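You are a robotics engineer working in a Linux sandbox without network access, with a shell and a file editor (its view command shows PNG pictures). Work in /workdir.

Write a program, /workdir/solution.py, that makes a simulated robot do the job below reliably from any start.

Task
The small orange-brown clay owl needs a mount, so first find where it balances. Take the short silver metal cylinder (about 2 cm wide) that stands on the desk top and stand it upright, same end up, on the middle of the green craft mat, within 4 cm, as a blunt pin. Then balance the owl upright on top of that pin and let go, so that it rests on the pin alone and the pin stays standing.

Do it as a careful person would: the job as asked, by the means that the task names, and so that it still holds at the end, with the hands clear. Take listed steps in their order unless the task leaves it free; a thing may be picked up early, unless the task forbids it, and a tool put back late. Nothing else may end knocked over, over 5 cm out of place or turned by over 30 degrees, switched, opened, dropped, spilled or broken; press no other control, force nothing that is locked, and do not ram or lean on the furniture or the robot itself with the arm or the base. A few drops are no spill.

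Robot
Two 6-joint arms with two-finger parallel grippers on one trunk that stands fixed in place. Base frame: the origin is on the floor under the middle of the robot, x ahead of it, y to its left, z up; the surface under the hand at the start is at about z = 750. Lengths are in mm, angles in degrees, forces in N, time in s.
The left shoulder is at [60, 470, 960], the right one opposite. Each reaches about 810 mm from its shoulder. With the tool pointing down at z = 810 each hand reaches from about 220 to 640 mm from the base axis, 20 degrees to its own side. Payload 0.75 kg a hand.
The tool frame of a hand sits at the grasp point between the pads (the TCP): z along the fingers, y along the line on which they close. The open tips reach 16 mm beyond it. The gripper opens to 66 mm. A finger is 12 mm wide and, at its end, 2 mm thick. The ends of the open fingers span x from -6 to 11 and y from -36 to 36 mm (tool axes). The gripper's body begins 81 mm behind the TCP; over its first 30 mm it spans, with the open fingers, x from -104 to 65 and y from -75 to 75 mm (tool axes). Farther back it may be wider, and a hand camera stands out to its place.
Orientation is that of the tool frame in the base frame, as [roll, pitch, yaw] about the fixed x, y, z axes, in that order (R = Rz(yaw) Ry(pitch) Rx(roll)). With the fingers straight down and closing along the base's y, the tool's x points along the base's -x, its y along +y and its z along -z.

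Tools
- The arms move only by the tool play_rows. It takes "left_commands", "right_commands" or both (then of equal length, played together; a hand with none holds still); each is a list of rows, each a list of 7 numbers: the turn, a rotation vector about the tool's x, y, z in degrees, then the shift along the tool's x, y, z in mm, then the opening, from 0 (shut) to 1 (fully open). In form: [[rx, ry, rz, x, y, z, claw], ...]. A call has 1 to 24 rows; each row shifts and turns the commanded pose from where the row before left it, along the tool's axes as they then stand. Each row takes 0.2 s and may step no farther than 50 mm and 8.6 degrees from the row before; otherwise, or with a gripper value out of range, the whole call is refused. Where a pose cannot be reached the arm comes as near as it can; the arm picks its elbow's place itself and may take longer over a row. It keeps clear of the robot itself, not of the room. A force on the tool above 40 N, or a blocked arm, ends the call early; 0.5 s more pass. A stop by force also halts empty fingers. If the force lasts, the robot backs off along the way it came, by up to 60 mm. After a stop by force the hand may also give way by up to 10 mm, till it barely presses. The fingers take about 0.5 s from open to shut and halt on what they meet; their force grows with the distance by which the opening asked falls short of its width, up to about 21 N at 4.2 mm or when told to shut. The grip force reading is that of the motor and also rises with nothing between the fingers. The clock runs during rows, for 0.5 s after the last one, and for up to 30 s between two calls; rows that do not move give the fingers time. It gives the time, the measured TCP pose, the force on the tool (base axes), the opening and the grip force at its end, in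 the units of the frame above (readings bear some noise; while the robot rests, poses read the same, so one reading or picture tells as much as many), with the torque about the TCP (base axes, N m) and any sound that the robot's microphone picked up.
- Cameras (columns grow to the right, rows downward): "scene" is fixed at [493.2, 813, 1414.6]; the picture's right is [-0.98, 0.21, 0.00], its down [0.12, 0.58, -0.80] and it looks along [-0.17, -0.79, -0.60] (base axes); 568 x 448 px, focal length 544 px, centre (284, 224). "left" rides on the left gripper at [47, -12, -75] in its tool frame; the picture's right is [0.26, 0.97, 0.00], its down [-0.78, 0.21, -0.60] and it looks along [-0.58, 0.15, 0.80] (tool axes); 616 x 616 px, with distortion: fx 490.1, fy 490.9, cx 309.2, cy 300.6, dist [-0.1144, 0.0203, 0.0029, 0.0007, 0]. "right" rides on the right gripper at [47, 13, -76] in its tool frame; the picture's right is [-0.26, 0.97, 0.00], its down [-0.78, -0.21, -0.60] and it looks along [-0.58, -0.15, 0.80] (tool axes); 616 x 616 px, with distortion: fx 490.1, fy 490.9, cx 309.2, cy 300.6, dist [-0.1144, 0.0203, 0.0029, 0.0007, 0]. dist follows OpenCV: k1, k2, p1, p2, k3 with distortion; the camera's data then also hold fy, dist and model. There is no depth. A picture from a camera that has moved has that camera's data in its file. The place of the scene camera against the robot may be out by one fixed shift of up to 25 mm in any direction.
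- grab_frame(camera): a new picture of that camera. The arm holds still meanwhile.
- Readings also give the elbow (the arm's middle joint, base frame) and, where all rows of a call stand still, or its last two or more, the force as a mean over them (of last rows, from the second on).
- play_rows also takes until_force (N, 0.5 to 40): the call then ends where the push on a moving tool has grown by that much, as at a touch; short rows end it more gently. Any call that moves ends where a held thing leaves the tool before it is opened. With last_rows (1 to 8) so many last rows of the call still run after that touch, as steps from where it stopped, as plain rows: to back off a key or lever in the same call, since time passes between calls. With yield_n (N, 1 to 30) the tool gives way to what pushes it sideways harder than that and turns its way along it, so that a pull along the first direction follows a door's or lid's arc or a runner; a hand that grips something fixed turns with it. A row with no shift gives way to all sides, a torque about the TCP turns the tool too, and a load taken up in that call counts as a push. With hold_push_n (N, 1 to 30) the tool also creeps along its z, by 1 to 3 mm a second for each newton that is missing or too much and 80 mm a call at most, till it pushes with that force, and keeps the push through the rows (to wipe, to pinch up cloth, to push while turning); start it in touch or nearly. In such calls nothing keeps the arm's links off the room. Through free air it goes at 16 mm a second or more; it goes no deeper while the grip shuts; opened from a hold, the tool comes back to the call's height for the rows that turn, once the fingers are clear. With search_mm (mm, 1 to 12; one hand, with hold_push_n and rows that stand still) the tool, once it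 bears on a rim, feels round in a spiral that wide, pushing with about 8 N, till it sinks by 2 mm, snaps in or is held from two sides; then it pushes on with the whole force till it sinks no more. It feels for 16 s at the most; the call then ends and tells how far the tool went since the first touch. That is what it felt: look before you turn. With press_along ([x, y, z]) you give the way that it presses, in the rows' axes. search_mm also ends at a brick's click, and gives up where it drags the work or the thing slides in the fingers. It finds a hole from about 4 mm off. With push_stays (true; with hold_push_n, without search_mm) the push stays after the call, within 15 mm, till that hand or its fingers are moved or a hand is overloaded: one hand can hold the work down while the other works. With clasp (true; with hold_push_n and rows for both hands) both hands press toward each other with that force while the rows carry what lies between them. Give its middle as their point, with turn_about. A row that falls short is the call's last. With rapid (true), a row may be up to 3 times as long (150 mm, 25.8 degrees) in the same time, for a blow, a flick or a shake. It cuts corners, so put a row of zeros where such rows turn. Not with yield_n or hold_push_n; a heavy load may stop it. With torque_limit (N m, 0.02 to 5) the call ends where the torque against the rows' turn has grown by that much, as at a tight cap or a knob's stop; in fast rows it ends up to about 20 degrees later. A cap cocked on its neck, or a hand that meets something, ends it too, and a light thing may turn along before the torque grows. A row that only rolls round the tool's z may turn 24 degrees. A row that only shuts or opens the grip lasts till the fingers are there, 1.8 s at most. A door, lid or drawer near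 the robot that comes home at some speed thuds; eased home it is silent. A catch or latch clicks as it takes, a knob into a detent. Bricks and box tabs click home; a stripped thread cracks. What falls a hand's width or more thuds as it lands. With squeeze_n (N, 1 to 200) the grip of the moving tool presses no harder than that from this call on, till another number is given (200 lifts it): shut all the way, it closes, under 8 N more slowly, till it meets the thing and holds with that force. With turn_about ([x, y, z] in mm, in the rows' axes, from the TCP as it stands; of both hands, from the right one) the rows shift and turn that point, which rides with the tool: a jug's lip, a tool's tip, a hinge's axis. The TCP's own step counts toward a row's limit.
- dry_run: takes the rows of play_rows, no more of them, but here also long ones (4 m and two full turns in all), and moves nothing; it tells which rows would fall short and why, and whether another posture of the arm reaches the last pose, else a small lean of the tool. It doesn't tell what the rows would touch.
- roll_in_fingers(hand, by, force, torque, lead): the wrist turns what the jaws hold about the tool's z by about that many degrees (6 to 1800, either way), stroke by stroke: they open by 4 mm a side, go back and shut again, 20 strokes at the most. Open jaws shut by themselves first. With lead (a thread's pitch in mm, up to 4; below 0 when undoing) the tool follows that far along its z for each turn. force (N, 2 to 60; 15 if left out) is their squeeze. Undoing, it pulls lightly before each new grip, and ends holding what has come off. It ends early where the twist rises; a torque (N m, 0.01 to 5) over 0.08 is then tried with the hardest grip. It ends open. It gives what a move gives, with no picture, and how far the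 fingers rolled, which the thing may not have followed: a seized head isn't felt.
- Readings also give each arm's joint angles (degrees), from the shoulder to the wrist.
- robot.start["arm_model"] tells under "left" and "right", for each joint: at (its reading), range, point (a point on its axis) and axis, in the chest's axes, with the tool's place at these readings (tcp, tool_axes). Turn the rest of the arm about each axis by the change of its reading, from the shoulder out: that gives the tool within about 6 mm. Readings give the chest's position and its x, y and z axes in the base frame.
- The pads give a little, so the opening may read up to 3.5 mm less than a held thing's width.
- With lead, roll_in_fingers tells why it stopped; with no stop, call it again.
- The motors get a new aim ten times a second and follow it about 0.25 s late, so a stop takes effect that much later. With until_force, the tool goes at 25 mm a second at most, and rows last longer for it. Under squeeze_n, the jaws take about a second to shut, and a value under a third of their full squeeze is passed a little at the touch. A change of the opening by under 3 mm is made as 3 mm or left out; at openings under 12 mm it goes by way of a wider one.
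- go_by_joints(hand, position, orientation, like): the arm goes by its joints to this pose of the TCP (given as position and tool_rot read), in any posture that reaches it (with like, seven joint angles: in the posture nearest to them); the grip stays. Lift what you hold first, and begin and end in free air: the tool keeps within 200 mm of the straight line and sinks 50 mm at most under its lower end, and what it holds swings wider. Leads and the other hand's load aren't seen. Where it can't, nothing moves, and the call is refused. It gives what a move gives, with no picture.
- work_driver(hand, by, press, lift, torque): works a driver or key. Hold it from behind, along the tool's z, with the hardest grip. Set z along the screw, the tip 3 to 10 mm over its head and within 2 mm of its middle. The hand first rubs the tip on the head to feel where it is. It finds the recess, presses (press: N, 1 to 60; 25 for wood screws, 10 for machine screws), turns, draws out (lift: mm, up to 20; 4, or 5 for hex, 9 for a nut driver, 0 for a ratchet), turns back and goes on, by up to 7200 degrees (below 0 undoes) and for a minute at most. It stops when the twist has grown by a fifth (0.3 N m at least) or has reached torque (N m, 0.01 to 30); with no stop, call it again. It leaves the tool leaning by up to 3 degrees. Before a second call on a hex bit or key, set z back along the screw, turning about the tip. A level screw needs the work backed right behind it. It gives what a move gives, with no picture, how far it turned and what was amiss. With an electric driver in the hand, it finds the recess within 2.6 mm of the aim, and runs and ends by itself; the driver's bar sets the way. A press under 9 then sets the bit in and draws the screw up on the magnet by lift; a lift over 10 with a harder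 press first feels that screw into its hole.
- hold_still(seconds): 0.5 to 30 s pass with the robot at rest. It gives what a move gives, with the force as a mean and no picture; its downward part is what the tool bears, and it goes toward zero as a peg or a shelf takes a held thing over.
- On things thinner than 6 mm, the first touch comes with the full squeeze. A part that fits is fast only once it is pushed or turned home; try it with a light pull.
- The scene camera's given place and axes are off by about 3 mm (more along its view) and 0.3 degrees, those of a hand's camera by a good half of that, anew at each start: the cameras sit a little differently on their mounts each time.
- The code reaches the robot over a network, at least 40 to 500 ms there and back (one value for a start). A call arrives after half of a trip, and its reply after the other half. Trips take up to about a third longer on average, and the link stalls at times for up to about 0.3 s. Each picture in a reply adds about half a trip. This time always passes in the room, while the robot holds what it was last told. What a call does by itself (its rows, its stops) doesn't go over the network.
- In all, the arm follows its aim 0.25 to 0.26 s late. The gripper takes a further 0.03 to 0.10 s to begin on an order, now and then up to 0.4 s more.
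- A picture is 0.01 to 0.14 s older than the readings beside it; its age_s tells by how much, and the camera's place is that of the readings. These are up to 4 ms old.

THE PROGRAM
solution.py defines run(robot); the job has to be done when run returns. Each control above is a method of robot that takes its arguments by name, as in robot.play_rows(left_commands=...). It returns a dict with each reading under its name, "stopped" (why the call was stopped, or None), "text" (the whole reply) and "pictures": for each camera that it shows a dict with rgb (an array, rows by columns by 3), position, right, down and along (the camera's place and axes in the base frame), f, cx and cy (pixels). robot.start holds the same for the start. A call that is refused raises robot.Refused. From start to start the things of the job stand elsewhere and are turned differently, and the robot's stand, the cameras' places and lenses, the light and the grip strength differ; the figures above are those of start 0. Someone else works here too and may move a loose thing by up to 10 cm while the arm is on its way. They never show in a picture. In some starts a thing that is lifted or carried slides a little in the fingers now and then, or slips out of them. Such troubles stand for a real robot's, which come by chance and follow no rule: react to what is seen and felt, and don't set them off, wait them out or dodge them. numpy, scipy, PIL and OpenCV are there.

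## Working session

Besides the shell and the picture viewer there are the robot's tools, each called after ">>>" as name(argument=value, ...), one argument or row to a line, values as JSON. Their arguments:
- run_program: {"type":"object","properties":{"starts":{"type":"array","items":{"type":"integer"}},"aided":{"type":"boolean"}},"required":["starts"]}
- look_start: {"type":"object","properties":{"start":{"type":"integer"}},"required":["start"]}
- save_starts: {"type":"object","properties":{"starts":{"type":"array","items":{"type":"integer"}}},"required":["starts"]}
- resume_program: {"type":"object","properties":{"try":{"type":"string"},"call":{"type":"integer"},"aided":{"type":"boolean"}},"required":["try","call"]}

Start 0 reads:
t: 0.0
left_position: [357.5, 327.1, 1087.1]
left_tool_rot: [179.7, -0.5, 179.9]
left_contact_force: [0.3, 0.6, -0.2]
left_wrist_torque: [0.01, 0.0, 0.03]
left_width: 65.9
left_finger_force: 0.1
left_joint angles: [25.7, -5.1, 0.0, 90.8, 0.0, 94.9, 25.5]
left_elbow: [89.8, 456.0, 1263.9]
right_position: [284.5, -55.1, 1037.8]
right_tool_rot: [-179.3, -0.3, -179.9]
right_contact_force: [0.3, 0.7, 0.3]
right_wrist_torque: [0.01, 0.01, 0.0]
right_width: 65.9
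right_finger_force: 0.1
right_joint angles: [61.6, 23.8, 0.0, 60.9, 0.0, 96.0, 61.5]
right_elbow: [144.1, -314.9, 1210.0]
chest position: [0.0, -0.2, 960.0]
chest axes: [[1.0, 0.0, 0.0], [0.0, 1.0, 0.0], [0.0, 0.0, 1.0]]
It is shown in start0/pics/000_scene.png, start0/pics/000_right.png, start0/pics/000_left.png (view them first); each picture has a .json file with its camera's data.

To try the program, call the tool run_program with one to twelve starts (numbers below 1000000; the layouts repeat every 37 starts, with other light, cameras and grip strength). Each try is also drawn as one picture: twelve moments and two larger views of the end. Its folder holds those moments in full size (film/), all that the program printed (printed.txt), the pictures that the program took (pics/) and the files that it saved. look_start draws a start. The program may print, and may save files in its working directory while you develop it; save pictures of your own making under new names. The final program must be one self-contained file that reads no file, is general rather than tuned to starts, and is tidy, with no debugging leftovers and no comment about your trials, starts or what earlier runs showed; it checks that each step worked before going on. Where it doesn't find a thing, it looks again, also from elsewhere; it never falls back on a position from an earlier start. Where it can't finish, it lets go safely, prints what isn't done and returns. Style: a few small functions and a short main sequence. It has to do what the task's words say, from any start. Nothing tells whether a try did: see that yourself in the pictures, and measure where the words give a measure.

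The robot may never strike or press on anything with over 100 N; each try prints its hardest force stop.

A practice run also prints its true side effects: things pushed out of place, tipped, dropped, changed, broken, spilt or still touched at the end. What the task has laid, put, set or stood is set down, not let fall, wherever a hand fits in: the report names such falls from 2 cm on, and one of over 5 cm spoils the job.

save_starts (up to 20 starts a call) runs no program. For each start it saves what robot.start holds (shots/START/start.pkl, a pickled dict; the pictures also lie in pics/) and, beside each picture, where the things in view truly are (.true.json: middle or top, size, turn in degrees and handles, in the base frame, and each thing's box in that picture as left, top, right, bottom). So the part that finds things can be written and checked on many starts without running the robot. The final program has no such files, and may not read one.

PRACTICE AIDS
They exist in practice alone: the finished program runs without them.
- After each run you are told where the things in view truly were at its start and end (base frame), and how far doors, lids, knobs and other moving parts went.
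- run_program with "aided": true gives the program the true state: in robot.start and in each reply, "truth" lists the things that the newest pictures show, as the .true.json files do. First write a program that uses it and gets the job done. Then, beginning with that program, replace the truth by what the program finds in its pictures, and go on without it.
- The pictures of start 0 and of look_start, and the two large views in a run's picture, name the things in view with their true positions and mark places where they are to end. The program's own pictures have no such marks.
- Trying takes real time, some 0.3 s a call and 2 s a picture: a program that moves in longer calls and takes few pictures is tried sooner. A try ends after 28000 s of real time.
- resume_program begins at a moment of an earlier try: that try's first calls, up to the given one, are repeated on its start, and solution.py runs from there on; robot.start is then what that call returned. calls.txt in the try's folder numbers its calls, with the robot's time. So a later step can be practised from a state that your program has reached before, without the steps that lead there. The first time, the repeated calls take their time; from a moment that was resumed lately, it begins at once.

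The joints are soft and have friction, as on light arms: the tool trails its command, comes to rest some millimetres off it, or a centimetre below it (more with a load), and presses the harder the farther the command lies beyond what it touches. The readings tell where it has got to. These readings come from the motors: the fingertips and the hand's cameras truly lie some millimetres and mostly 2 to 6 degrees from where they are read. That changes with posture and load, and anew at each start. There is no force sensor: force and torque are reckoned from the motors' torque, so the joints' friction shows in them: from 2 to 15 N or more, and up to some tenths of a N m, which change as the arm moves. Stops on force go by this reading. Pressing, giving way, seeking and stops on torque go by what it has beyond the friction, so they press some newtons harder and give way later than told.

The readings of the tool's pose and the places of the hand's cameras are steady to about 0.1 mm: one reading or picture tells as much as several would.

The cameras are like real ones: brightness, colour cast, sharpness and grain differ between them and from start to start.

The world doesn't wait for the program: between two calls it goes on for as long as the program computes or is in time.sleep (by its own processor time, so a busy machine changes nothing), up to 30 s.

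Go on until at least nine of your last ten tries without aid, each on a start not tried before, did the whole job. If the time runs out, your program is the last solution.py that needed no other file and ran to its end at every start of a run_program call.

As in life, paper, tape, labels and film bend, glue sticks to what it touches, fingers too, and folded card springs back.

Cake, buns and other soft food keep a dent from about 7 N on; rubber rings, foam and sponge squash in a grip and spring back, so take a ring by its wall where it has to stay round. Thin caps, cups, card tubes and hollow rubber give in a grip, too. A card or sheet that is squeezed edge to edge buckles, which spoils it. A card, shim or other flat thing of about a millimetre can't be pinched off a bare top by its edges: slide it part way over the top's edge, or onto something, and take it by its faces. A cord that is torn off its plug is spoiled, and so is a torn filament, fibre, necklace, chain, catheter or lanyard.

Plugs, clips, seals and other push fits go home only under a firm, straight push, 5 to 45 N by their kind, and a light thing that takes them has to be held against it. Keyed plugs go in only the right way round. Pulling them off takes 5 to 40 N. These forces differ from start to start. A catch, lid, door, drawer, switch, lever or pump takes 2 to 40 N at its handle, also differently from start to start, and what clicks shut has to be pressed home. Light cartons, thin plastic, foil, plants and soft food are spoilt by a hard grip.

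```bash
cd /workdir; ls -laR . | head -50; cat start0/pics/*.json; nproc; free -g; python3 -c "import cv2, scipy, numpy; print(cv2.__version__, scipy.__version__, numpy.__version__)"; pip list 2>/dev/null
```

```text
.:
total 16
drwxr-xr-x  4 agent agent 4096 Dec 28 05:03 .
drwxr-xr-x 22 root  root  4096 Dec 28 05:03 ..
drwxr-xr-x  2 agent agent 4096 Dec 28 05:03 pics
drwxr-xr-x  3 agent agent 4096 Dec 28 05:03 start0

./pics:
total 8
drwxr-xr-x 2 agent agent 4096 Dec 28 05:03 .
drwxr-xr-x 4 agent agent 4096 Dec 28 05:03 ..

./start0:
total 12
drwxr-xr-x 3 agent agent 4096 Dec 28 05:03 .
drwxr-xr-x 4 agent agent 4096 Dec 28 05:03 ..
drwxr-xr-x 2 agent agent 4096 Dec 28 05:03 pics

./start0/pics:
total 1608
drwxr-xr-x 2 agent agent   4096 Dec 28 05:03 .
drwxr-xr-x 3 agent agent   4096 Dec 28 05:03 ..
-rw-r--r-- 1 agent agent    271 Jan  1  1970 000_left.json
-rw-r--r-- 1 agent agent 587708 Jan  1  1970 000_left.png
-rw-r--r-- 1 agent agent    276 Jan  1  1970 000_right.json
-rw-r--r-- 1 agent agent 600800 Jan  1  1970 000_right.png
-rw-r--r-- 1 agent agent    196 Jan  1  1970 000_scene.json
-rw-r--r-- 1 agent agent 432236 Jan  1  1970 000_scene.png
{"position": [311.3, 314.1, 1162.7], "right": [-0.2544, 0.9671, 0.007], "down": [0.7806, 0.201, 0.5918], "along": [0.5709, 0.1559, -0.806], "f": 490.1, "cx": 309.2, "cy": 300.6, "fy": 490.9, "dist": [-0.1144, 0.0203, 0.0029, 0.0007, 0], "model": "radial", "age_s": 0.113}{"position": [237.9, -42.4, 1113.0], "right": [0.2554, 0.9667, -0.0131], "down": [0.7792, -0.1978, 0.5947], "along": [0.5723, -0.1621, -0.8039], "f": 490.1, "cx": 309.2, "cy": 300.6, "fy": 490.9, "dist": [-0.1144, 0.0203, 0.0029, 0.0007, 0], "model": "radial", "age_s": 0.109}{"position": [493.2, 813.0, 1414.6], "right": [-0.9785, 0.2061, 0.0], "down": [0.1227,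 0.5824, -0.8036], "along": [-0.1656, -0.7863, -0.5952], "f": 544.5, "cx": 284.0, "cy": 224.0, "age_s": 0.113}2
               total        used        free      shared  buff/cache   available
Mem:               3           0           3           0           0           3
Swap:              0           0           0
4.12.0 1.16.1 2.3.5
```

View /workdir/start0/pics/000_scene.png

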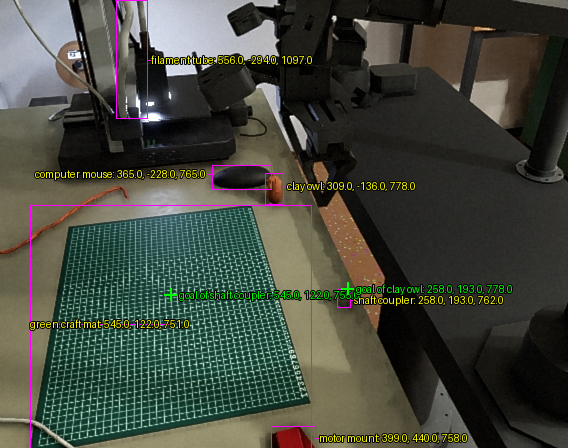

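View /workdir/start0/pics/000_right.png

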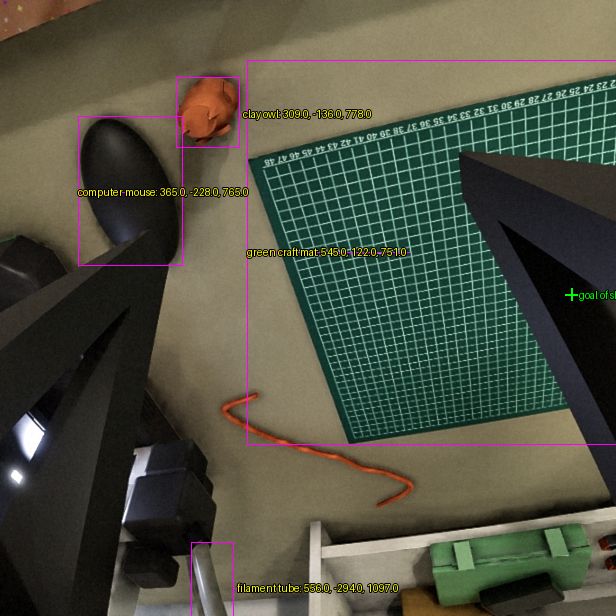

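View /workdir/start0/pics/000_left.png

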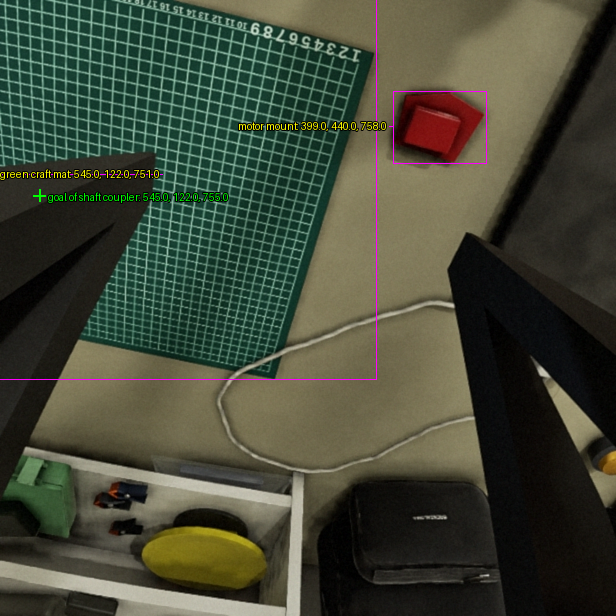

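>>> save_starts(
  starts=[0,1,2,3,4,5,6,7,8,9,10,11,12,13,14,15,16,17,18,19],
)

```text
shots/0: start.pkl, pics/000_scene.true.json, pics/000_right.true.json, pics/000_left.true.json
shots/1: start.pkl, pics/000_scene.true.json, pics/000_right.true.json, pics/000_left.true.json
shots/2: start.pkl, pics/000_scene.true.json, pics/000_right.true.json, pics/000_left.true.json
shots/3: start.pkl, pics/000_scene.true.json, pics/000_right.true.json, pics/000_left.true.json
shots/4: start.pkl, pics/000_scene.true.json, pics/000_right.true.json, pics/000_left.true.json
shots/5: start.pkl, pics/000_scene.true.json, pics/000_right.true.json, pics/000_left.true.json
shots/6: start.pkl, pics/000_scene.true.json, pics/000_right.true.json, pics/000_left.true.json
shots/7: start.pkl, pics/000_scene.true.json, pics/000_right.true.json, pics/000_left.true.json
shots/8: start.pkl, pics/000_scene.true.json, pics/000_right.true.json, pics/000_left.true.json
shots/9: start.pkl, pics/000_scene.true.json, pics/000_right.true.json, pics/000_left.true.json
shots/10: start.pkl, pics/000_scene.true.json, pics/000_right.true.json, pics/000_left.true.json
shots/11: start.pkl, pics/000_scene.true.json, pics/000_right.true.json, pics/000_left.true.json
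shots/12: start.pkl, pics/000_scene.true.json, pics/000_right.true.json, pics/000_left.true.json
shots/13: start.pkl, pics/000_scene.true.json, pics/000_right.true.json, pics/000_left.true.json
shots/14: start.pkl, pics/000_scene.true.json, pics/000_right.true.json, pics/000_left.true.json
shots/15: start.pkl, pics/000_scene.true.json, pics/000_right.true.json, pics/000_left.true.json
shots/16: start.pkl, pics/000_scene.true.json, pics/000_right.true.json, pics/000_left.true.json
shots/17: start.pkl, pics/000_scene.true.json, pics/000_right.true.json, pics/000_left.true.json
shots/18: start.pkl, pics/000_scene.true.json, pics/000_right.true.json, pics/000_left.true.json
shots/19: start.pkl, pics/000_scene.true.json, pics/000_right.true.json, pics/000_left.true.json
```

```bash
cd /workdir; ls shots/0 shots/0/pics; cat shots/0/pics/*.true.json; python3 -c "
import pickle
d=pickle.load(open('shots/0/start.pkl','rb'))
for k,v in d.items():
    if k=='pictures':
        for c,p in v.items():
            print(c,{kk:(vv if kk!='rgb' else vv.shape) for kk,vv in p.items()})
    else: print(k,repr(v))
"
```

```text
shots/0:
pics
start.pkl

shots/0/pics:
000_left.json
000_left.png
000_left.true.json
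000_right.json
000_right.png
000_right.true.json
000_scene.json
000_scene.png
000_scene.true.json
{"time_s": 0.0, "things": [{"name": "shaft coupler", "centre": [258.0, 193.0, 762.0], "size": [19.0, 19.0, 25.0], "yaw": 71.0, "tilt": 0, "foot_top_z": [750.0, 775.0]}, {"name": "green craft mat", "centre": [545.0, 122.0, 751.0], "size": [500.0, 370.0, 2.0], "yaw": -90.0, "tilt": 0, "foot_top_z": [750.0, 752.0], "box": [-19, -27, 376, 379]}, {"name": "clay owl", "centre": [309.0, -136.0, 778.0], "size": [40.0, 34.0, 57.0], "yaw": 101.0, "tilt": 0, "foot_top_z": [750.0, 807.0]}, {"name": "computer mouse", "centre": [365.0, -228.0, 765.0], "size": [66.0, 130.0, 31.0], "yaw": -96.0, "tilt": 0, "foot_top_z": [750.0, 781.0]}, {"name": "motor mount", "centre": [399.0, 440.0, 758.0], "size": [68.0, 54.0, 17.0], "yaw": -90.0, "tilt": 0, "foot_top_z": [750.0, 767.0], "box": [393, 91, 486, 163]}, {"name": "filament tube", "centre": [556.0, -294.0, 1097.0], "corners": [[584.0, -186.0, 1024.0], [568.0, -178.0, 1076.0], [539.0, -455.0, 1047.0], [540.0, -455.0, 1029.0]], "top_z": 1190.0}]}{"time_s": 0.0, "things": [{"name": "shaft coupler", "centre": [258.0, 193.0, 762.0], "size": [19.0, 19.0, 25.0], "yaw": 71.0, "tilt": 0, "foot_top_z": [750.0, 775.0]}, {"name": "green craft mat", "centre": [545.0, 122.0, 751.0], "size": [500.0, 370.0, 2.0], "yaw": -90.0, "tilt": 0, "foot_top_z": [750.0, 752.0], "box": [247, 60, 637, 444]}, {"name": "clay owl", "centre": [309.0, -136.0, 778.0], "size": [40.0, 34.0, 57.0], "yaw": 101.0, "tilt": 0, "foot_top_z": [750.0, 807.0], "box": [176, 77, 239, 147]}, {"name": "computer mouse", "centre": [365.0, -228.0, 765.0], "size": [66.0, 130.0, 31.0], "yaw": -96.0, "tilt": 0, "foot_top_z": [750.0, 781.0], "box": [78, 116, 182, 265]}, {"name": "motor mount", "centre":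 [399.0, 440.0, 758.0], "size": [68.0, 54.0, 17.0], "yaw": -90.0, "tilt": 0, "foot_top_z": [750.0, 767.0]}, {"name": "filament tube", "centre": [556.0, -294.0, 1097.0], "corners": [[584.0, -186.0, 1024.0], [568.0, -178.0, 1076.0], [539.0, -455.0, 1047.0], [540.0, -455.0, 1029.0]], "top_z": 1190.0, "box": [191, 542, 233, 632]}]}{"time_s": 0.0, "things": [{"name": "shaft coupler", "centre": [258.0, 193.0, 762.0], "size": [19.0, 19.0, 25.0], "yaw": 71.0, "tilt": 0, "foot_top_z": [750.0, 775.0], "box": [337, 289, 350, 307]}, {"name": "green craft mat", "centre": [545.0, 122.0, 751.0], "size": [500.0, 370.0, 2.0], "yaw": -90.0, "tilt": 0, "foot_top_z": [750.0, 752.0], "box": [30, 205, 311, 448]}, {"name": "clay owl", "centre": [309.0, -136.0, 778.0], "size": [40.0, 34.0, 57.0], "yaw": 101.0, "tilt": 0, "foot_top_z": [750.0, 807.0], "box": [265, 173, 283, 204]}, {"name": "computer mouse", "centre": [365.0, -228.0, 765.0], "size": [66.0, 130.0, 31.0], "yaw": -96.0, "tilt": 0, "foot_top_z": [750.0, 781.0], "box": [212, 165, 271, 189]}, {"name": "motor mount", "centre": [399.0, 440.0, 758.0], "size": [68.0, 54.0, 17.0], "yaw": -90.0, "tilt": 0, "foot_top_z": [750.0, 767.0], "box": [271, 426, 315, 448]}, {"name": "filament tube", "centre": [556.0, -294.0, 1097.0], "corners": [[584.0, -186.0, 1024.0], [568.0, -178.0, 1076.0], [539.0, -455.0, 1047.0], [540.0, -455.0, 1029.0]], "top_z": 1190.0, "box": [116, 0, 147, 118]}]}stopped None
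text 't: 0.0\nleft_position: [357.5, 327.1, 1087.1]\nleft_tool_rot: [179.7, -0.5, 179.9]\nleft_contact_force: [0.3, 0.6, -0.2]\nleft_wrist_torque: [0.01, 0.0, 0.03]\nleft_width: 65.9\nleft_finger_force: 0.1\nleft_joint angles: [25.7, -5.1, 0.0, 90.8, 0.0, 94.9, 25.5]\nleft_elbow: [89.8, 456.0, 1263.9]\nright_position: [284.5, -55.1, 1037.8]\nright_tool_rot: [-179.3, -0.3, -179.9]\nright_contact_force: [0.3, 0.7, 0.3]\nright_wrist_torque: [0.01, 0.01, 0.0]\nright_width: 65.9\nright_finger_force: 0.1\nright_joint angles: [61.6, 23.8, 0.0, 60.9, 0.0, 96.0, 61.5]\nright_elbow: [144.1, -314.9, 1210.0]\nchest position: [0.0, -0.2, 960.0]\nchest axes: [[1.0, 0.0, 0.0], [0.0, 1.0, 0.0], [0.0, 0.0, 1.0]]'
t 0.0
left_position [357.5, 327.1, 1087.1]
left_tool_rot [179.7, -0.5, 179.9]
left_contact_force [0.3, 0.6, -0.2]
left_wrist_torque [0.01, 0.0, 0.03]
left_width 65.9
left_finger_force 0.1
left_joint angles [25.7, -5.1, 0.0, 90.8, 0.0, 94.9, 25.5]
left_elbow [89.8, 456.0, 1263.9]
right_position [284.5, -55.1, 1037.8]
right_tool_rot [-179.3, -0.3, -179.9]
right_contact_force [0.3, 0.7, 0.3]
right_wrist_torque [0.01, 0.01, 0.0]
right_width 65.9
right_finger_force 0.1
right_joint angles [61.6, 23.8, 0.0, 60.9, 0.0, 96.0, 61.5]
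right_elbow [144.1, -314.9, 1210.0]
chest position [0.0, -0.2, 960.0]
chest axes [[1.0, 0.0, 0.0], [0.0, 1.0, 0.0], [0.0, 0.0, 1.0]]
scene {'position': array([ 493.2,  813. , 1414.6]), 'right': array([-0.9785,  0.2061,  0.    ]), 'down': array([ 0.1227,  0.5824, -0.8036]), 'along': array([-0.1656, -0.7863, -0.5952]), 'f': 544.5, 'cx': 284.0, 'cy': 224.0, 'age_s': 0.113, 'rgb': (448, 568, 3)}
right {'position': array([ 237.9,  -42.4, 1113. ]), 'right': array([ 0.2554,  0.9667, -0.0131]), 'down': array([ 0.7792, -0.1978,  0.5947]), 'along': array([ 0.5723, -0.1621, -0.8039]), 'f': 490.1, 'cx': 309.2, 'cy': 300.6, 'fy': 490.9, 'dist': array([-0.1144,  0.0203,  0.0029,  0.0007,  0.    ]), 'model': 'radial', 'age_s': 0.109, 'rgb': (616, 616, 3)}
left {'position': array([ 311.3,  314.1, 1162.7]), 'right': array([-0.2544,  0.9671,  0.007 ]), 'down': array([0.7806, 0.201 , 0.5918]), 'along': array([ 0.5709,  0.1559, -0.806 ]), 'f': 490.1, 'cx': 309.2, 'cy': 300.6, 'fy': 490.9, 'dist': array([-0.1144,  0.0203,  0.0029,  0.0007,  0.    ]), 'model': 'radial', 'age_s': 0.113, 'rgb': (616, 616, 3)}
arm_model {'left': {'at': [25.66, -5.07, 0.0, 90.76, -0.02, 94.89, 25.52], 'range': [[-175.0, 175.0], [-104.0, 70.0], [0.0, 0.0], [2.0, 178.0], [-175.0, 175.0], [-105.0, 126.0], [-175.0, 175.0]], 'point': [[60.0, 470.0, -48.0], [60.0, 470.0, 0.0], [60.0, 470.0, 0.0], [89.6, 455.8, 304.1], [269.4, 369.4, 319.1], [359.2, 326.2, 326.6], [358.3, 326.7, 221.9]], 'axis': [[0.0, 0.0, -1.0], [0.4331, 0.9014, 0.0], [0.0, 0.0, 0.0], [0.4331, 0.9014, 0.0], [-0.8988, 0.4319, -0.0751], [0.4331, 0.9014, 0.0004], [0.009, -0.0048, 0.9999]], 'slides': [False, False, False, False, False, False, False], 'tcp': [357.5, 327.2, 126.9], 'tool_axes': [[-1.0, 0.0016, 0.0082], [0.0016, 1.0, 0.0047], [-0.0082, 0.0048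, -1.0]]}, 'right': {'at': [61.58, 23.85, 0.0, 60.93, 0.0, 96.04, 61.48], 'range': [[-175.0, 175.0], [-104.0, 70.0], [0.0, 0.0], [2.0, 178.0], [-175.0, 175.0], [-105.0, 126.0], [-175.0, 175.0]], 'point': [[60.0, -470.0, -48.1], [60.0, -470.0, 0.0], [60.0, -470.0, 0.0], [143.7, -315.4, 250.3], [238.5, -140.3, 268.5], [285.9, -52.7, 277.7], [285.1, -54.0, 172.9]], 'axis': [[0.0, 0.0, 1.0], [-0.8795, 0.476, 0.0], [0.0, 0.0, 0.0], [-0.8795, 0.476, 0.0], [0.474, 0.8758, 0.0911], [-0.8795, 0.476, 0.0001], [-0.0068, -0.0125, -0.9999]], 'slides': [False, False, False, False, False, False, False], 'tcp': [284.6, -55.2, 77.9], 'tool_axes': [[-1.0, -0.0009, 0.006], [-0.001, 0.9999, -0.0125], [-0.006, -0.0125, -0.9999]]}}
```

>>> save_starts(
  starts=[20,21,22,23,24,25,26,27,28,29,30,31,32,33,34,35,36,37,38,39],
)

```text
shots/20: start.pkl, pics/000_scene.true.json, pics/000_right.true.json, pics/000_left.true.json
shots/21: start.pkl, pics/000_scene.true.json, pics/000_right.true.json, pics/000_left.true.json
shots/22: start.pkl, pics/000_scene.true.json, pics/000_right.true.json, pics/000_left.true.json
shots/23: start.pkl, pics/000_scene.true.json, pics/000_right.true.json, pics/000_left.true.json
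shots/24: start.pkl, pics/000_scene.true.json, pics/000_right.true.json, pics/000_left.true.json
shots/25: start.pkl, pics/000_scene.true.json, pics/000_right.true.json, pics/000_left.true.json
shots/26: start.pkl, pics/000_scene.true.json, pics/000_right.true.json, pics/000_left.true.json
shots/27: start.pkl, pics/000_scene.true.json, pics/000_right.true.json, pics/000_left.true.json
shots/28: start.pkl, pics/000_scene.true.json, pics/000_right.true.json, pics/000_left.true.json
shots/29: start.pkl, pics/000_scene.true.json, pics/000_right.true.json, pics/000_left.true.json
shots/30: start.pkl, pics/000_scene.true.json, pics/000_right.true.json, pics/000_left.true.json
shots/31: start.pkl, pics/000_scene.true.json, pics/000_right.true.json, pics/000_left.true.json
shots/32: start.pkl, pics/000_scene.true.json, pics/000_right.true.json, pics/000_left.true.json
shots/33: start.pkl, pics/000_scene.true.json, pics/000_right.true.json, pics/000_left.true.json
shots/34: start.pkl, pics/000_scene.true.json, pics/000_right.true.json, pics/000_left.true.json
shots/35: start.pkl, pics/000_scene.true.json, pics/000_right.true.json, pics/000_left.true.json
shots/36: start.pkl, pics/000_scene.true.json, pics/000_right.true.json, pics/000_left.true.json
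shots/37: start.pkl, pics/000_scene.true.json, pics/000_right.true.json, pics/000_left.true.json
shots/38: start.pkl, pics/000_scene.true.json, pics/000_right.true.json, pics/000_left.true.json
shots/39: start.pkl, pics/000_scene.true.json, pics/000_right.true.json, pics/000_left.true.json
```

```bash
cd /workdir; cat > tab.py <<'E'
import json,pickle,glob,os
for s in sorted(int(x) for x in os.listdir('shots')):
    t=json.load(open(f'shots/{s}/pics/000_scene.true.json'))
    d=pickle.load(open(f'shots/{s}/start.pkl','rb'))
    out=[]
    for th in t['things']:
        if 'size' in th:
            out.append(f"{th['name'].split()[-1]} {[int(v) for v in th['centre']]} {int(th['yaw'])}" + (f" {[int(v) for v in th['size']]}" if th['name'] in('clay owl','shaft coupler') else '') + ('' if 'box' in th else '!'))
    print(s,' | '.join(out), 'L',[int(v) for v in d['left_position']],'R',[int(v) for v in d['right_position']], 'cam',d['pictures']['scene']['position'])
E
python3 tab.py
```

```text
0 coupler [258, 193, 762] 71 [19, 19, 25] | mat [545, 122, 751] -90 | owl [309, -136, 778] 101 [40, 34, 57] | mouse [365, -228, 765] -96 | mount [399, 440, 758] -90 L [357, 327, 1087] R [284, -55, 1037] cam [ 493.2  813.  1414.6]
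1 coupler [308, 151, 762] -31 [19, 19, 25] | mat [595, -28, 751] -90 | owl [327, -147, 778] -112 [40, 34, 57] | mount [449, 290, 758] -90 | mouse [415, -378, 765] -96 | laptop [440, 570, 758] -90! L [349, 230, 1018] R [342, -88, 1029] cam [ 244.1  741.2 1369.8]
2 coupler [265, 97, 762] -63 [19, 19, 25] | mat [545, 22, 751] -90 | owl [250, -233, 778] -133 [40, 34, 57] | mouse [365, -328, 765] -96 | mount [399, 340, 758] -90 L [261, 125, 1084] R [374, -186, 1001] cam [ 727.5  482.2 1589.5]
3 coupler [225, 208, 762] -151 [19, 19, 25] | mat [495, 22, 751] -90 | owl [255, -159, 778] 148 [40, 34, 57] | mount [349, 340, 758] -90 | mouse [315, -328, 765] -96 | laptop [340, 620, 758] -90! | hub [550, 580, 765] -90! L [379, 307, 1002] R [350, -46, 995] cam [ 797.7  923.1 1676.1]
4 coupler [303, 169, 762] 1 [19, 19, 25] | mat [545, 22, 751] -90 | owl [332, -144, 778] 110 [40, 34, 57] | mount [399, 340, 758] -90 | mouse [365, -328, 765] -96 L [349, 230, 1082] R [280, -73, 1071] cam [ 742.3  584.6 1506.5]
5 coupler [286, 226, 762] 59 [19, 19, 25] | mat [495, 72, 751] -90 | owl [244, -127, 778] 114 [40, 34, 57] | mount [349, 390, 758] -90 | mouse [315, -278, 765] -96 | hub [550, 630, 765] -90! | laptop [340, 670, 758] -90! L [411, 326, 994] R [353, -22, 955] cam [-301.5  489.  1363.1]
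6 coupler [315, 152, 762] 127 [19, 19, 25] | mat [545, 72, 751] -90 | owl [292, -146, 778] -48 [40, 34, 57] | mouse [365, -278, 765] -96 | mount [399, 390, 758] -90 L [312, 167, 1086] R [282, -68, 1083] cam [ 763.3  428.2 1643.5]
7 coupler [339, 27, 762] -139 [19, 19, 25] | mat [545, -28, 751] -90 | owl [306, -200, 778] -13 [40, 34, 57] | mouse [365, -378, 765] -96 | mount [399, 290, 758] -90 L [279, 78, 1079] R [351, -226, 1005] cam [ 741.4  556.3 1484. ]
8 coupler [376, 156, 762] 13 [19, 19, 25] | mat [595, 22, 751] -90 | owl [340, -165, 778] 131 [40, 34, 57] | mount [449, 340, 758] -90 | mouse [415, -328, 765] -96 | laptop [440, 620, 758] -90! | hub [650, 580, 765] -90! L [433, 277, 997] R [346, -73, 1006] cam [ 905.8  397.3 1581.2]
9 coupler [303, 187, 762] 28 [19, 19, 25] | mat [595, 72, 751] -90 | owl [373, -127, 778] -40 [40, 34, 57] | mouse [415, -278, 765] -96 | mount [449, 390, 758] -90 L [335, 249, 1055] R [350, -44, 955] cam [ 977.9  262.  1603.7]
10 coupler [251, 31, 762] -158 [19, 19, 25] | mat [545, 22, 751] -90 | owl [327, -146, 778] -78 [40, 34, 57] | mount [399, 340, 758] -90 | mouse [365, -328, 765] -96 L [331, 124, 1020] R [264, -118, 1082] cam [ 102.5 1039.3 1604.6]
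11 coupler [341, 106, 762] 154 [19, 19, 25] | mat [595, 22, 751] -90 | owl [347, -149, 778] -68 [40, 34, 57] | mount [449, 340, 758] -90 | mouse [415, -328, 765] -96 L [326, 137, 1004] R [322, -146, 1045] cam [ 770.6  511.3 1584.1]
12 coupler [243, 86, 762] 119 [19, 19, 25] | mat [545, 22, 751] -90 | owl [278, -75, 778] 23 [40, 34, 57] | mount [399, 340, 758] -90 | mouse [365, -328, 765] -96 L [368, 199, 1039] R [326, -138, 1035] cam [ 340.3  809.4 1369. ]
13 coupler [285, 147, 762] -78 [19, 19, 25] | mat [545, 22, 751] -90 | owl [268, 35, 778] 169 [40, 34, 57] | mount [399, 340, 758] -90 | stick [600, 580, 803] -90! | laptop [390, 620, 758] -90! | hub [600, 580, 765] -90! | mouse [365, -328, 765] -96 L [409, 363, 1038] R [283, -61, 1048] cam [ 948.3  547.4 1465. ]
14 coupler [253, 48, 762] -57 [19, 19, 25] | mat [545, -78, 751] -90 | owl [316, -273, 778] 179 [40, 34, 57] | mount [399, 240, 758] -90 | mouse [365, -428, 765] -96 L [345, 80, 1009] R [373, -259, 1036] cam [ 389.5 -775.6 1491.2]
15 coupler [253, 86, 762] 53 [19, 19, 25] | mat [495, -28, 751] -90 | owl [235, -35, 778] 51 [40, 34, 57] | mount [349, 290, 758] -90 | mouse [315, -378, 765] -96 L [348, 231, 1074] R [325, -141, 1059] cam [ 779.7  563.9 1420.9]
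16 coupler [288, 168, 762] -17 [19, 19, 25] | mat [545, 22, 751] -90 | owl [268, -142, 778] 9 [40, 34, 57] | mount [399, 340, 758] -90 | mouse [365, -328, 765] -96 L [351, 227, 1010] R [344, -83, 1030] cam [ 814.4  546.1 1501.6]
17 coupler [227, 93, 762] 169 [19, 19, 25] | mat [495, 22, 751] -90 | owl [213, -145, 778] -141 [40, 34, 57] | mount [349, 340, 758] -90 | mouse [315, -328, 765] -96 L [359, 214, 989] R [277, -83, 1051] cam [ 885.6  481.  1450.1]
18 coupler [247, 86, 762] -147 [19, 19, 25] | mat [545, -78, 751] -90 | owl [320, -329, 778] -171 [40, 34, 57] | mouse [365, -428, 765] -96 | mount [399, 240, 758] -90 L [280, 77, 1070] R [338, -246, 1048] cam [ 381.1 -855.4 1386.8]
19 coupler [304, 175, 762] -137 [19, 19, 25] | mat [545, 72, 751] -90 | owl [293, -160, 778] -157 [40, 34, 57] | mouse [365, -278, 765] -96 | mount [399, 390, 758] -90 L [350, 228, 1076] R [340, -95, 980] cam [1020.7 -414.4 1866.2]
20 coupler [227, 159, 762] 136 [19, 19, 25] | mat [495, 122, 751] -90 | owl [230, -108, 778] 144 [40, 34, 57] | mouse [315, -228, 765] -96 | mount [349, 440, 758] -90! L [421, 298, 1033] R [353, -16, 955] cam [-108.8  465.3 1598. ]
21 coupler [327, -18, 762] -112 [19, 19, 25] | mat [595, -78, 751] -90 | owl [383, -241, 778] 164 [40, 34, 57] | mouse [415, -428, 765] -96 | mount [449, 240, 758] -90 | plate [580, -699, 854] -90! L [286, 42, 1045] R [450, -303, 979] cam [-181.1 -446.4 1453.8]
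22 coupler [271, 57, 762] 136 [19, 19, 25] | mat [495, 72, 751] -90 | owl [257, -21, 778] -69 [40, 34, 57] | mount [349, 390, 758] -90 | mouse [315, -278, 765] -96 L [396, 235, 1008] R [282, -66, 1075] cam [ 867.5  499.2 1489.2]
23 coupler [352, 236, 762] -82 [19, 19, 25] | mat [595, 72, 751] -90 | owl [342, -165, 778] -96 [40, 34, 57] | mount [449, 390, 758] -90 | mouse [415, -278, 765] -96 | laptop [440, 670, 758] -90! | stick [650, 630, 803] -90! L [409, 329, 1034] R [281, -66, 1056] cam [ 686.6  673.1 1507. ]
24 coupler [394, 69, 762] 50 [19, 19, 25] | mat [595, -28, 751] -90 | owl [341, -262, 778] -122 [40, 34, 57] | mouse [415, -378, 765] -96 | mount [449, 290, 758] -90 L [274, 93, 1077] R [355, -220, 1015] cam [1020.7  444.7 1383.1]
25 coupler [374, 93, 762] -4 [19, 19, 25] | mat [595, -28, 751] -90 | owl [317, -183, 778] 152 [40, 34, 57] | mount [449, 290, 758] -90 | mouse [415, -378, 765] -96 L [326, 137, 1056] R [326, -138, 1050] cam [ 502.2  674.9 1474.4]
26 coupler [311, 132, 762] 48 [19, 19, 25] | mat [545, -28, 751] -90 | owl [331, -6, 778] -80 [40, 34, 57] | mount [399, 290, 758] -90! | mouse [365, -378, 765] -96 | laptop [390, 570, 758] -90 L [340, 242, 1004] R [349, -57, 984] cam [-383.3  720.8 1531.6]
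27 coupler [348, 146, 762] -152 [19, 19, 25] | mat [595, 72, 751] -90 | owl [376, -64, 778] -89 [40, 34, 57] | mount [449, 390, 758] -90 | mouse [415, -278, 765] -96 | stick [650, 630, 803] -90! | laptop [440, 670, 758] -90! L [439, 307, 997] R [343, -85, 992] cam [1110.1  680.3 1762.6]
28 coupler [297, 108, 762] 144 [19, 19, 25] | mat [545, -78, 751] -90 | owl [272, -181, 778] -42 [40, 34, 57] | mount [399, 240, 758] -90 | mouse [365, -428, 765] -96 L [320, 152, 1037] R [330, -128, 1003] cam [ 807.   505.1 1446.8]
29 coupler [316, 170, 762] 127 [19, 19, 25] | mat [545, 22, 751] -90 | owl [272, -230, 778] 2 [40, 34, 57] | mouse [365, -328, 765] -96 | mount [399, 340, 758] -90 L [262, 123, 1075] R [271, -101, 1078] cam [ 652.9  650.1 1477.7]
30 coupler [248, 142, 762] 27 [19, 19, 25] | mat [545, 22, 751] -90 | owl [300, -48, 778] -45 [40, 34, 57] | mount [399, 340, 758] -90! | mouse [365, -328, 765] -96 | stick [600, 580, 803] -90! | laptop [390, 620, 758] -90! L [436, 339, 1039] R [349, -57, 1012] cam [-161.4  566.4 1481.3]
31 coupler [255, 199, 762] 139 [19, 19, 25] | mat [545, 22, 751] -90 | owl [263, -195, 778] -105 [40, 34, 57] | mount [399, 340, 758] -90 | mouse [365, -328, 765] -96 L [335, 250, 1068] R [278, -81, 1064] cam [ 727.9  549.8 1558.7]
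32 coupler [311, 64, 762] 40 [19, 19, 25] | mat [545, -28, 751] -90 | owl [252, -135, 778] -158 [40, 34, 57] | mouse [365, -378, 765] -96 | mount [399, 290, 758] -90 L [331, 124, 1001] R [369, -195, 1001] cam [1055.9 -513.7 1849.3]
33 coupler [306, 66, 762] 35 [19, 19, 25] | mat [545, 22, 751] -90 | owl [299, 12, 778] -63 [40, 34, 57] | mount [399, 340, 758] -90 | mouse [365, -328, 765] -96 L [319, 153, 1022] R [276, -87, 1053] cam [ 926.   238.3 1568.6]
34 coupler [215, 63, 762] 30 [19, 19, 25] | mat [495, 72, 751] -90 | owl [238, -30, 778] 75 [40, 34, 57] | mouse [315, -278, 765] -96 | mount [349, 390, 758] -90 L [339, 244, 1080] R [334, -116, 994] cam [ 879.9  346.  1571.5]
35 coupler [263, 100, 762] 134 [19, 19, 25] | mat [495, 72, 751] -90 | owl [277, -85, 778] 149 [40, 34, 57] | mouse [315, -278, 765] -96 | mount [349, 390, 758] -90 L [314, 161, 1070] R [338, -104, 998] cam [ 920.8  216.  1574. ]
36 coupler [238, 63, 762] -158 [19, 19, 25] | mat [545, -78, 751] -90 | owl [257, -167, 778] -124 [40, 34, 57] | mount [399, 240, 758] -90 | mouse [365, -428, 765] -96 L [329, 130, 987] R [365, -203, 1010] cam [ 894.1  -11.7 1654.2]
37 coupler [258, 193, 762] 71 [19, 19, 25] | mat [545, 122, 751] -90 | owl [309, -136, 778] 101 [40, 34, 57] | mount [399, 440, 758] -90 | mouse [365, -228, 765] -96 | hub [600, 680, 765] -90 L [463, 343, 1014] R [285, -45, 1030] cam [ 406.6   -4.1 1801.2]
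38 coupler [308, 151, 762] -31 [19, 19, 25] | mat [595, -28, 751] -90 | owl [327, -147, 778] -112 [40, 34, 57] | mount [449, 290, 758] -90 | mouse [415, -378, 765] -96 L [357, 217, 1066] R [267, -112, 1073] cam [ 895.7  519.6 1454.8]
39 coupler [265, 97, 762] -63 [19, 19, 25] | mat [545, 22, 751] -90 | owl [250, -233, 778] -133 [40, 34, 57] | mouse [365, -328, 765] -96 | mount [399, 340, 758] -90 L [318, 155, 1054] R [325, -139, 1027] cam [ 563.8  761.  1360.4]
```

```bash
cd /workdir; mkdir -p view; cat > mont.py <<'E'
import pickle,sys,json,numpy as np,cv2
cam=sys.argv[1]; ss=[int(x) for x in sys.argv[2:]]
ims=[]
for s in ss:
    d=pickle.load(open(f'shots/{s}/start.pkl','rb'))
    im=d['pictures'][cam]['rgb'][:,:,::-1].copy()
    cv2.putText(im,str(s),(5,25),0,0.8,(0,255,255),2)
    ims.append(im)
n=3
while len(ims)%n: ims.append(ims[0]*0)
cv2.imwrite('view/m.png',np.vstack([np.hstack(ims[i:i+n]) for i in range(0,len(ims),n)]))
E
python3 mont.py scene 1 2 3 5 9 10 14 19 21; cp view/m.png view/m1.png;  python3 mont.py right 2 5 12 13 15 22; cp view/m.png view/m2.png
```

```text
(no output)
```

View /workdir/view/m1.png

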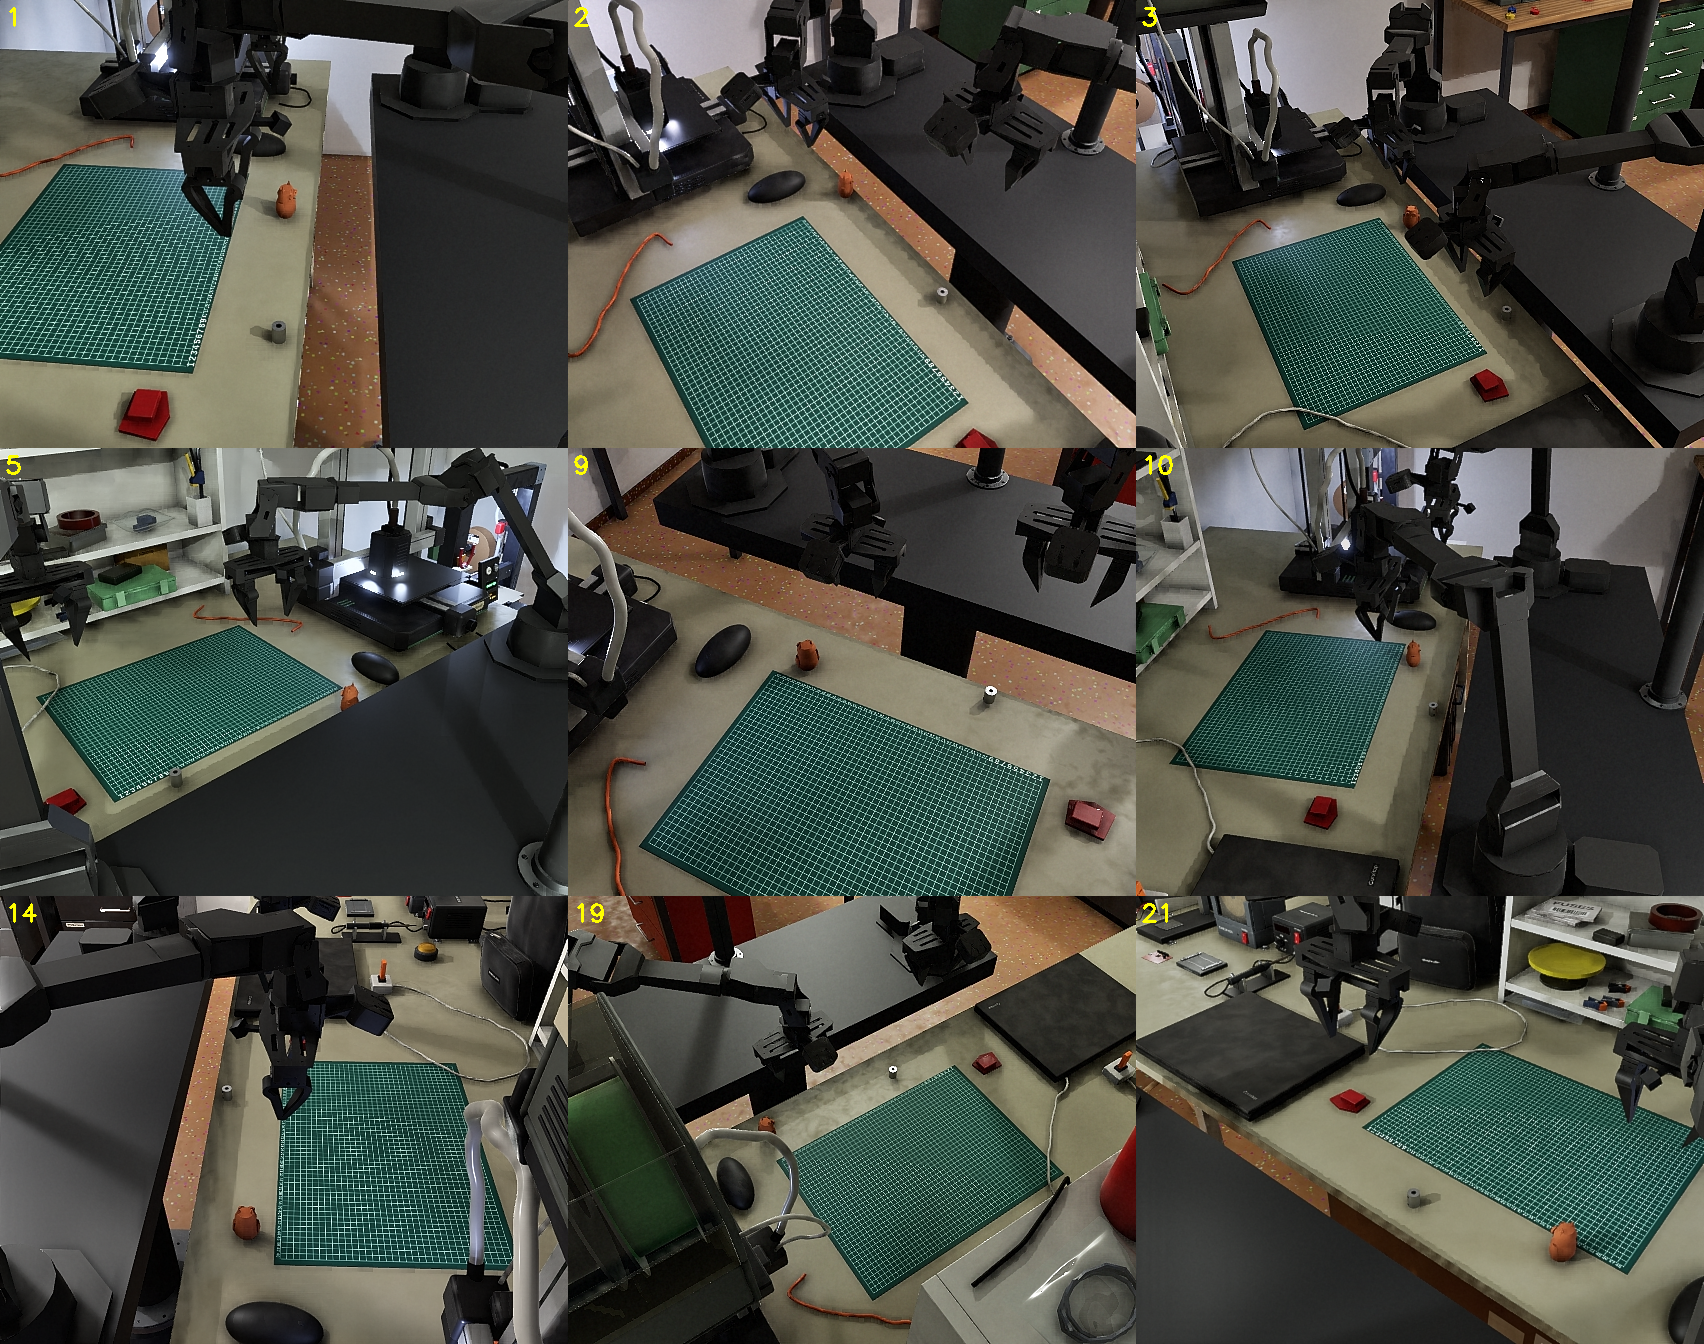

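View /workdir/view/m2.png

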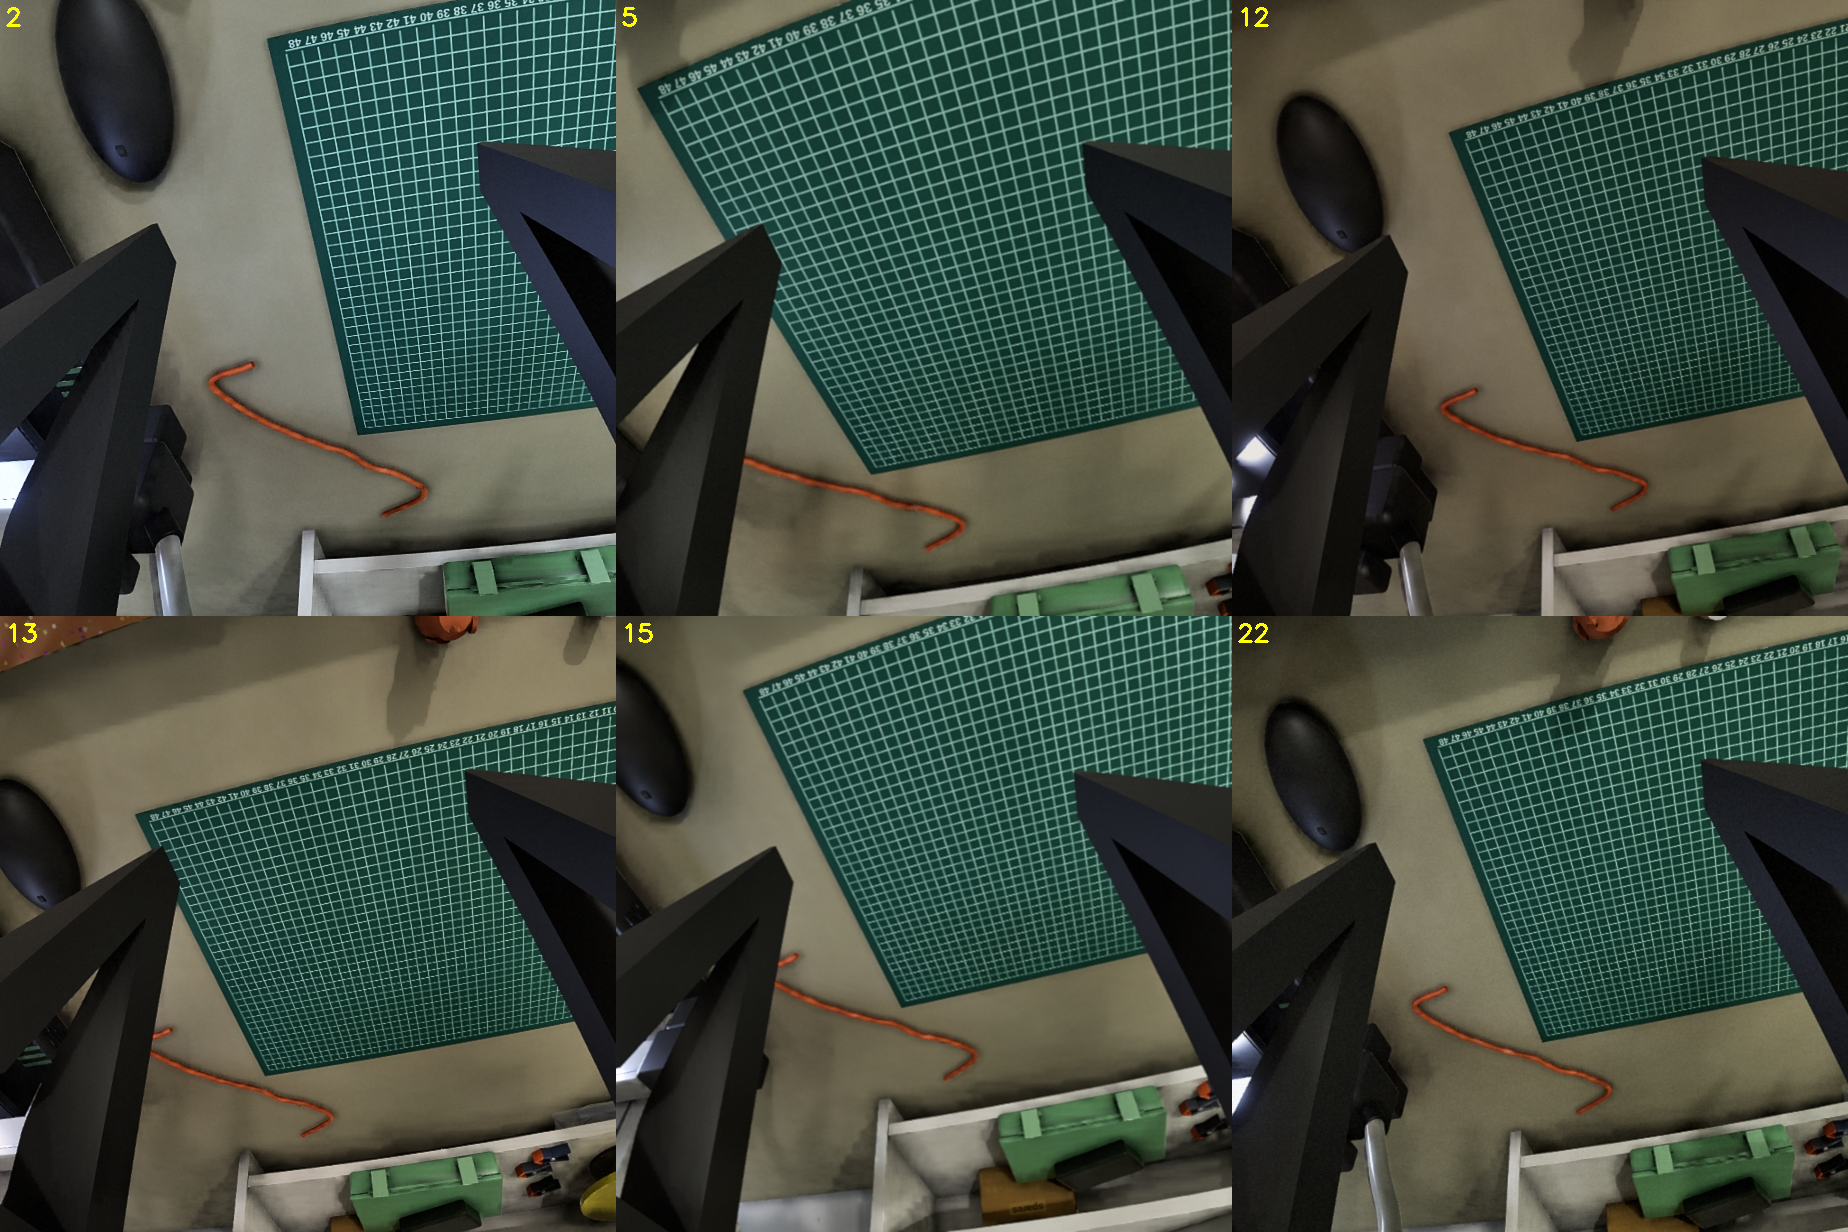

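```bash
cd /workdir; cat > solution.py <<'E'
import numpy as np, pickle, time
from scipy.spatial.transform import Rotation as Rot
LOG=[]
def pose(r,h):
    return np.array(r[h+'_position'],float), Rot.from_euler('xyz',r[h+'_tool_rot'],degrees=True).as_matrix()
def tool(az,tilt):
    return Rot.from_euler('z',az,degrees=True).as_matrix()@Rot.from_euler('y',-tilt,degrees=True).as_matrix()@np.diag([-1.,1,-1])
def rows_to(p,R,p1,R1,claw,step=40,turn=8):
    rv=Rot.from_matrix(R.T@R1).as_rotvec(degrees=True)
    n=int(max(1,np.ceil(np.linalg.norm(p1-p)/step),np.ceil(np.linalg.norm(rv)/turn)))
    out=[]
    for i in range(n):
        Ri=R@Rot.from_rotvec(rv*i/n,degrees=True).as_matrix()
        out.append([*(rv/n),*(Ri.T@(p1-p)/n),claw])
    return [[float(v) for v in r] for r in out]
def run(robot):
    r=robot.start
    print(r.keys()); print(r['truth'])
    T={t['name']:t for t in (r['truth']['things'] if isinstance(r['truth'],dict) else r['truth'])}
    cmd={h:pose(r,h) for h in('left','right')}
    def go(h,p,R,claw=1,**k):
        p=np.array(p,float)
        rows=rows_to(*cmd[h],p,R,claw)
        d=robot.dry_run(**{h+'_commands':rows}); print('DRY',d['text'])
        r=robot.play_rows(**{h+'_commands':rows},**k)
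        cmd[h]=(p,R)
        q,Q=pose(r,h)
        print(h,'cmd',p,'err',(q-p).round(1),Rot.from_matrix(Q@R.T).as_rotvec(degrees=True).round(1),r['stopped'],list(r['pictures']))
        LOG.append(r)
        return r
    owl=np.array(T['clay owl']['centre']); pin=np.array(T['shaft coupler']['centre']); mat=np.array(T['green craft mat']['centre'])
    R=tool(50,30)
    r=go('right',owl-R[:,2]*150,R); print(r['text'])
    r=go('right',owl-R[:,2]*70,R)
    R=tool(50,50)
    r=go('right',owl-R[:,2]*70,R)
    r=robot.hold_still(seconds=1); print(r['text'])
    r=robot.grab_frame(camera='right'); print(r['text']); LOG.append(r)
    R=tool(-50,30)
    r=go('left',pin-R[:,2]*150,R)
    r=go('left',pin-R[:,2]*70,R)
    R=tool(-50,45)
    r=go('left',pin-R[:,2]*60,R)
    r=go('left',pin-R[:,2]*60+[0,0,80],R)
    r=go('left',mat+[0,0,90],R)
    r=go('left',mat+[0,0,40],R)
    for i in range(6):
        r=go('left',cmd['left'][0]+[1.5,0,0],R)
    for i in range(6):
        r=go('left',cmd['left'][0]+[-1.5,0,0],R)
    pickle.dump(LOG,open('log.pkl','wb'))
E
```

```text
(no output)
```

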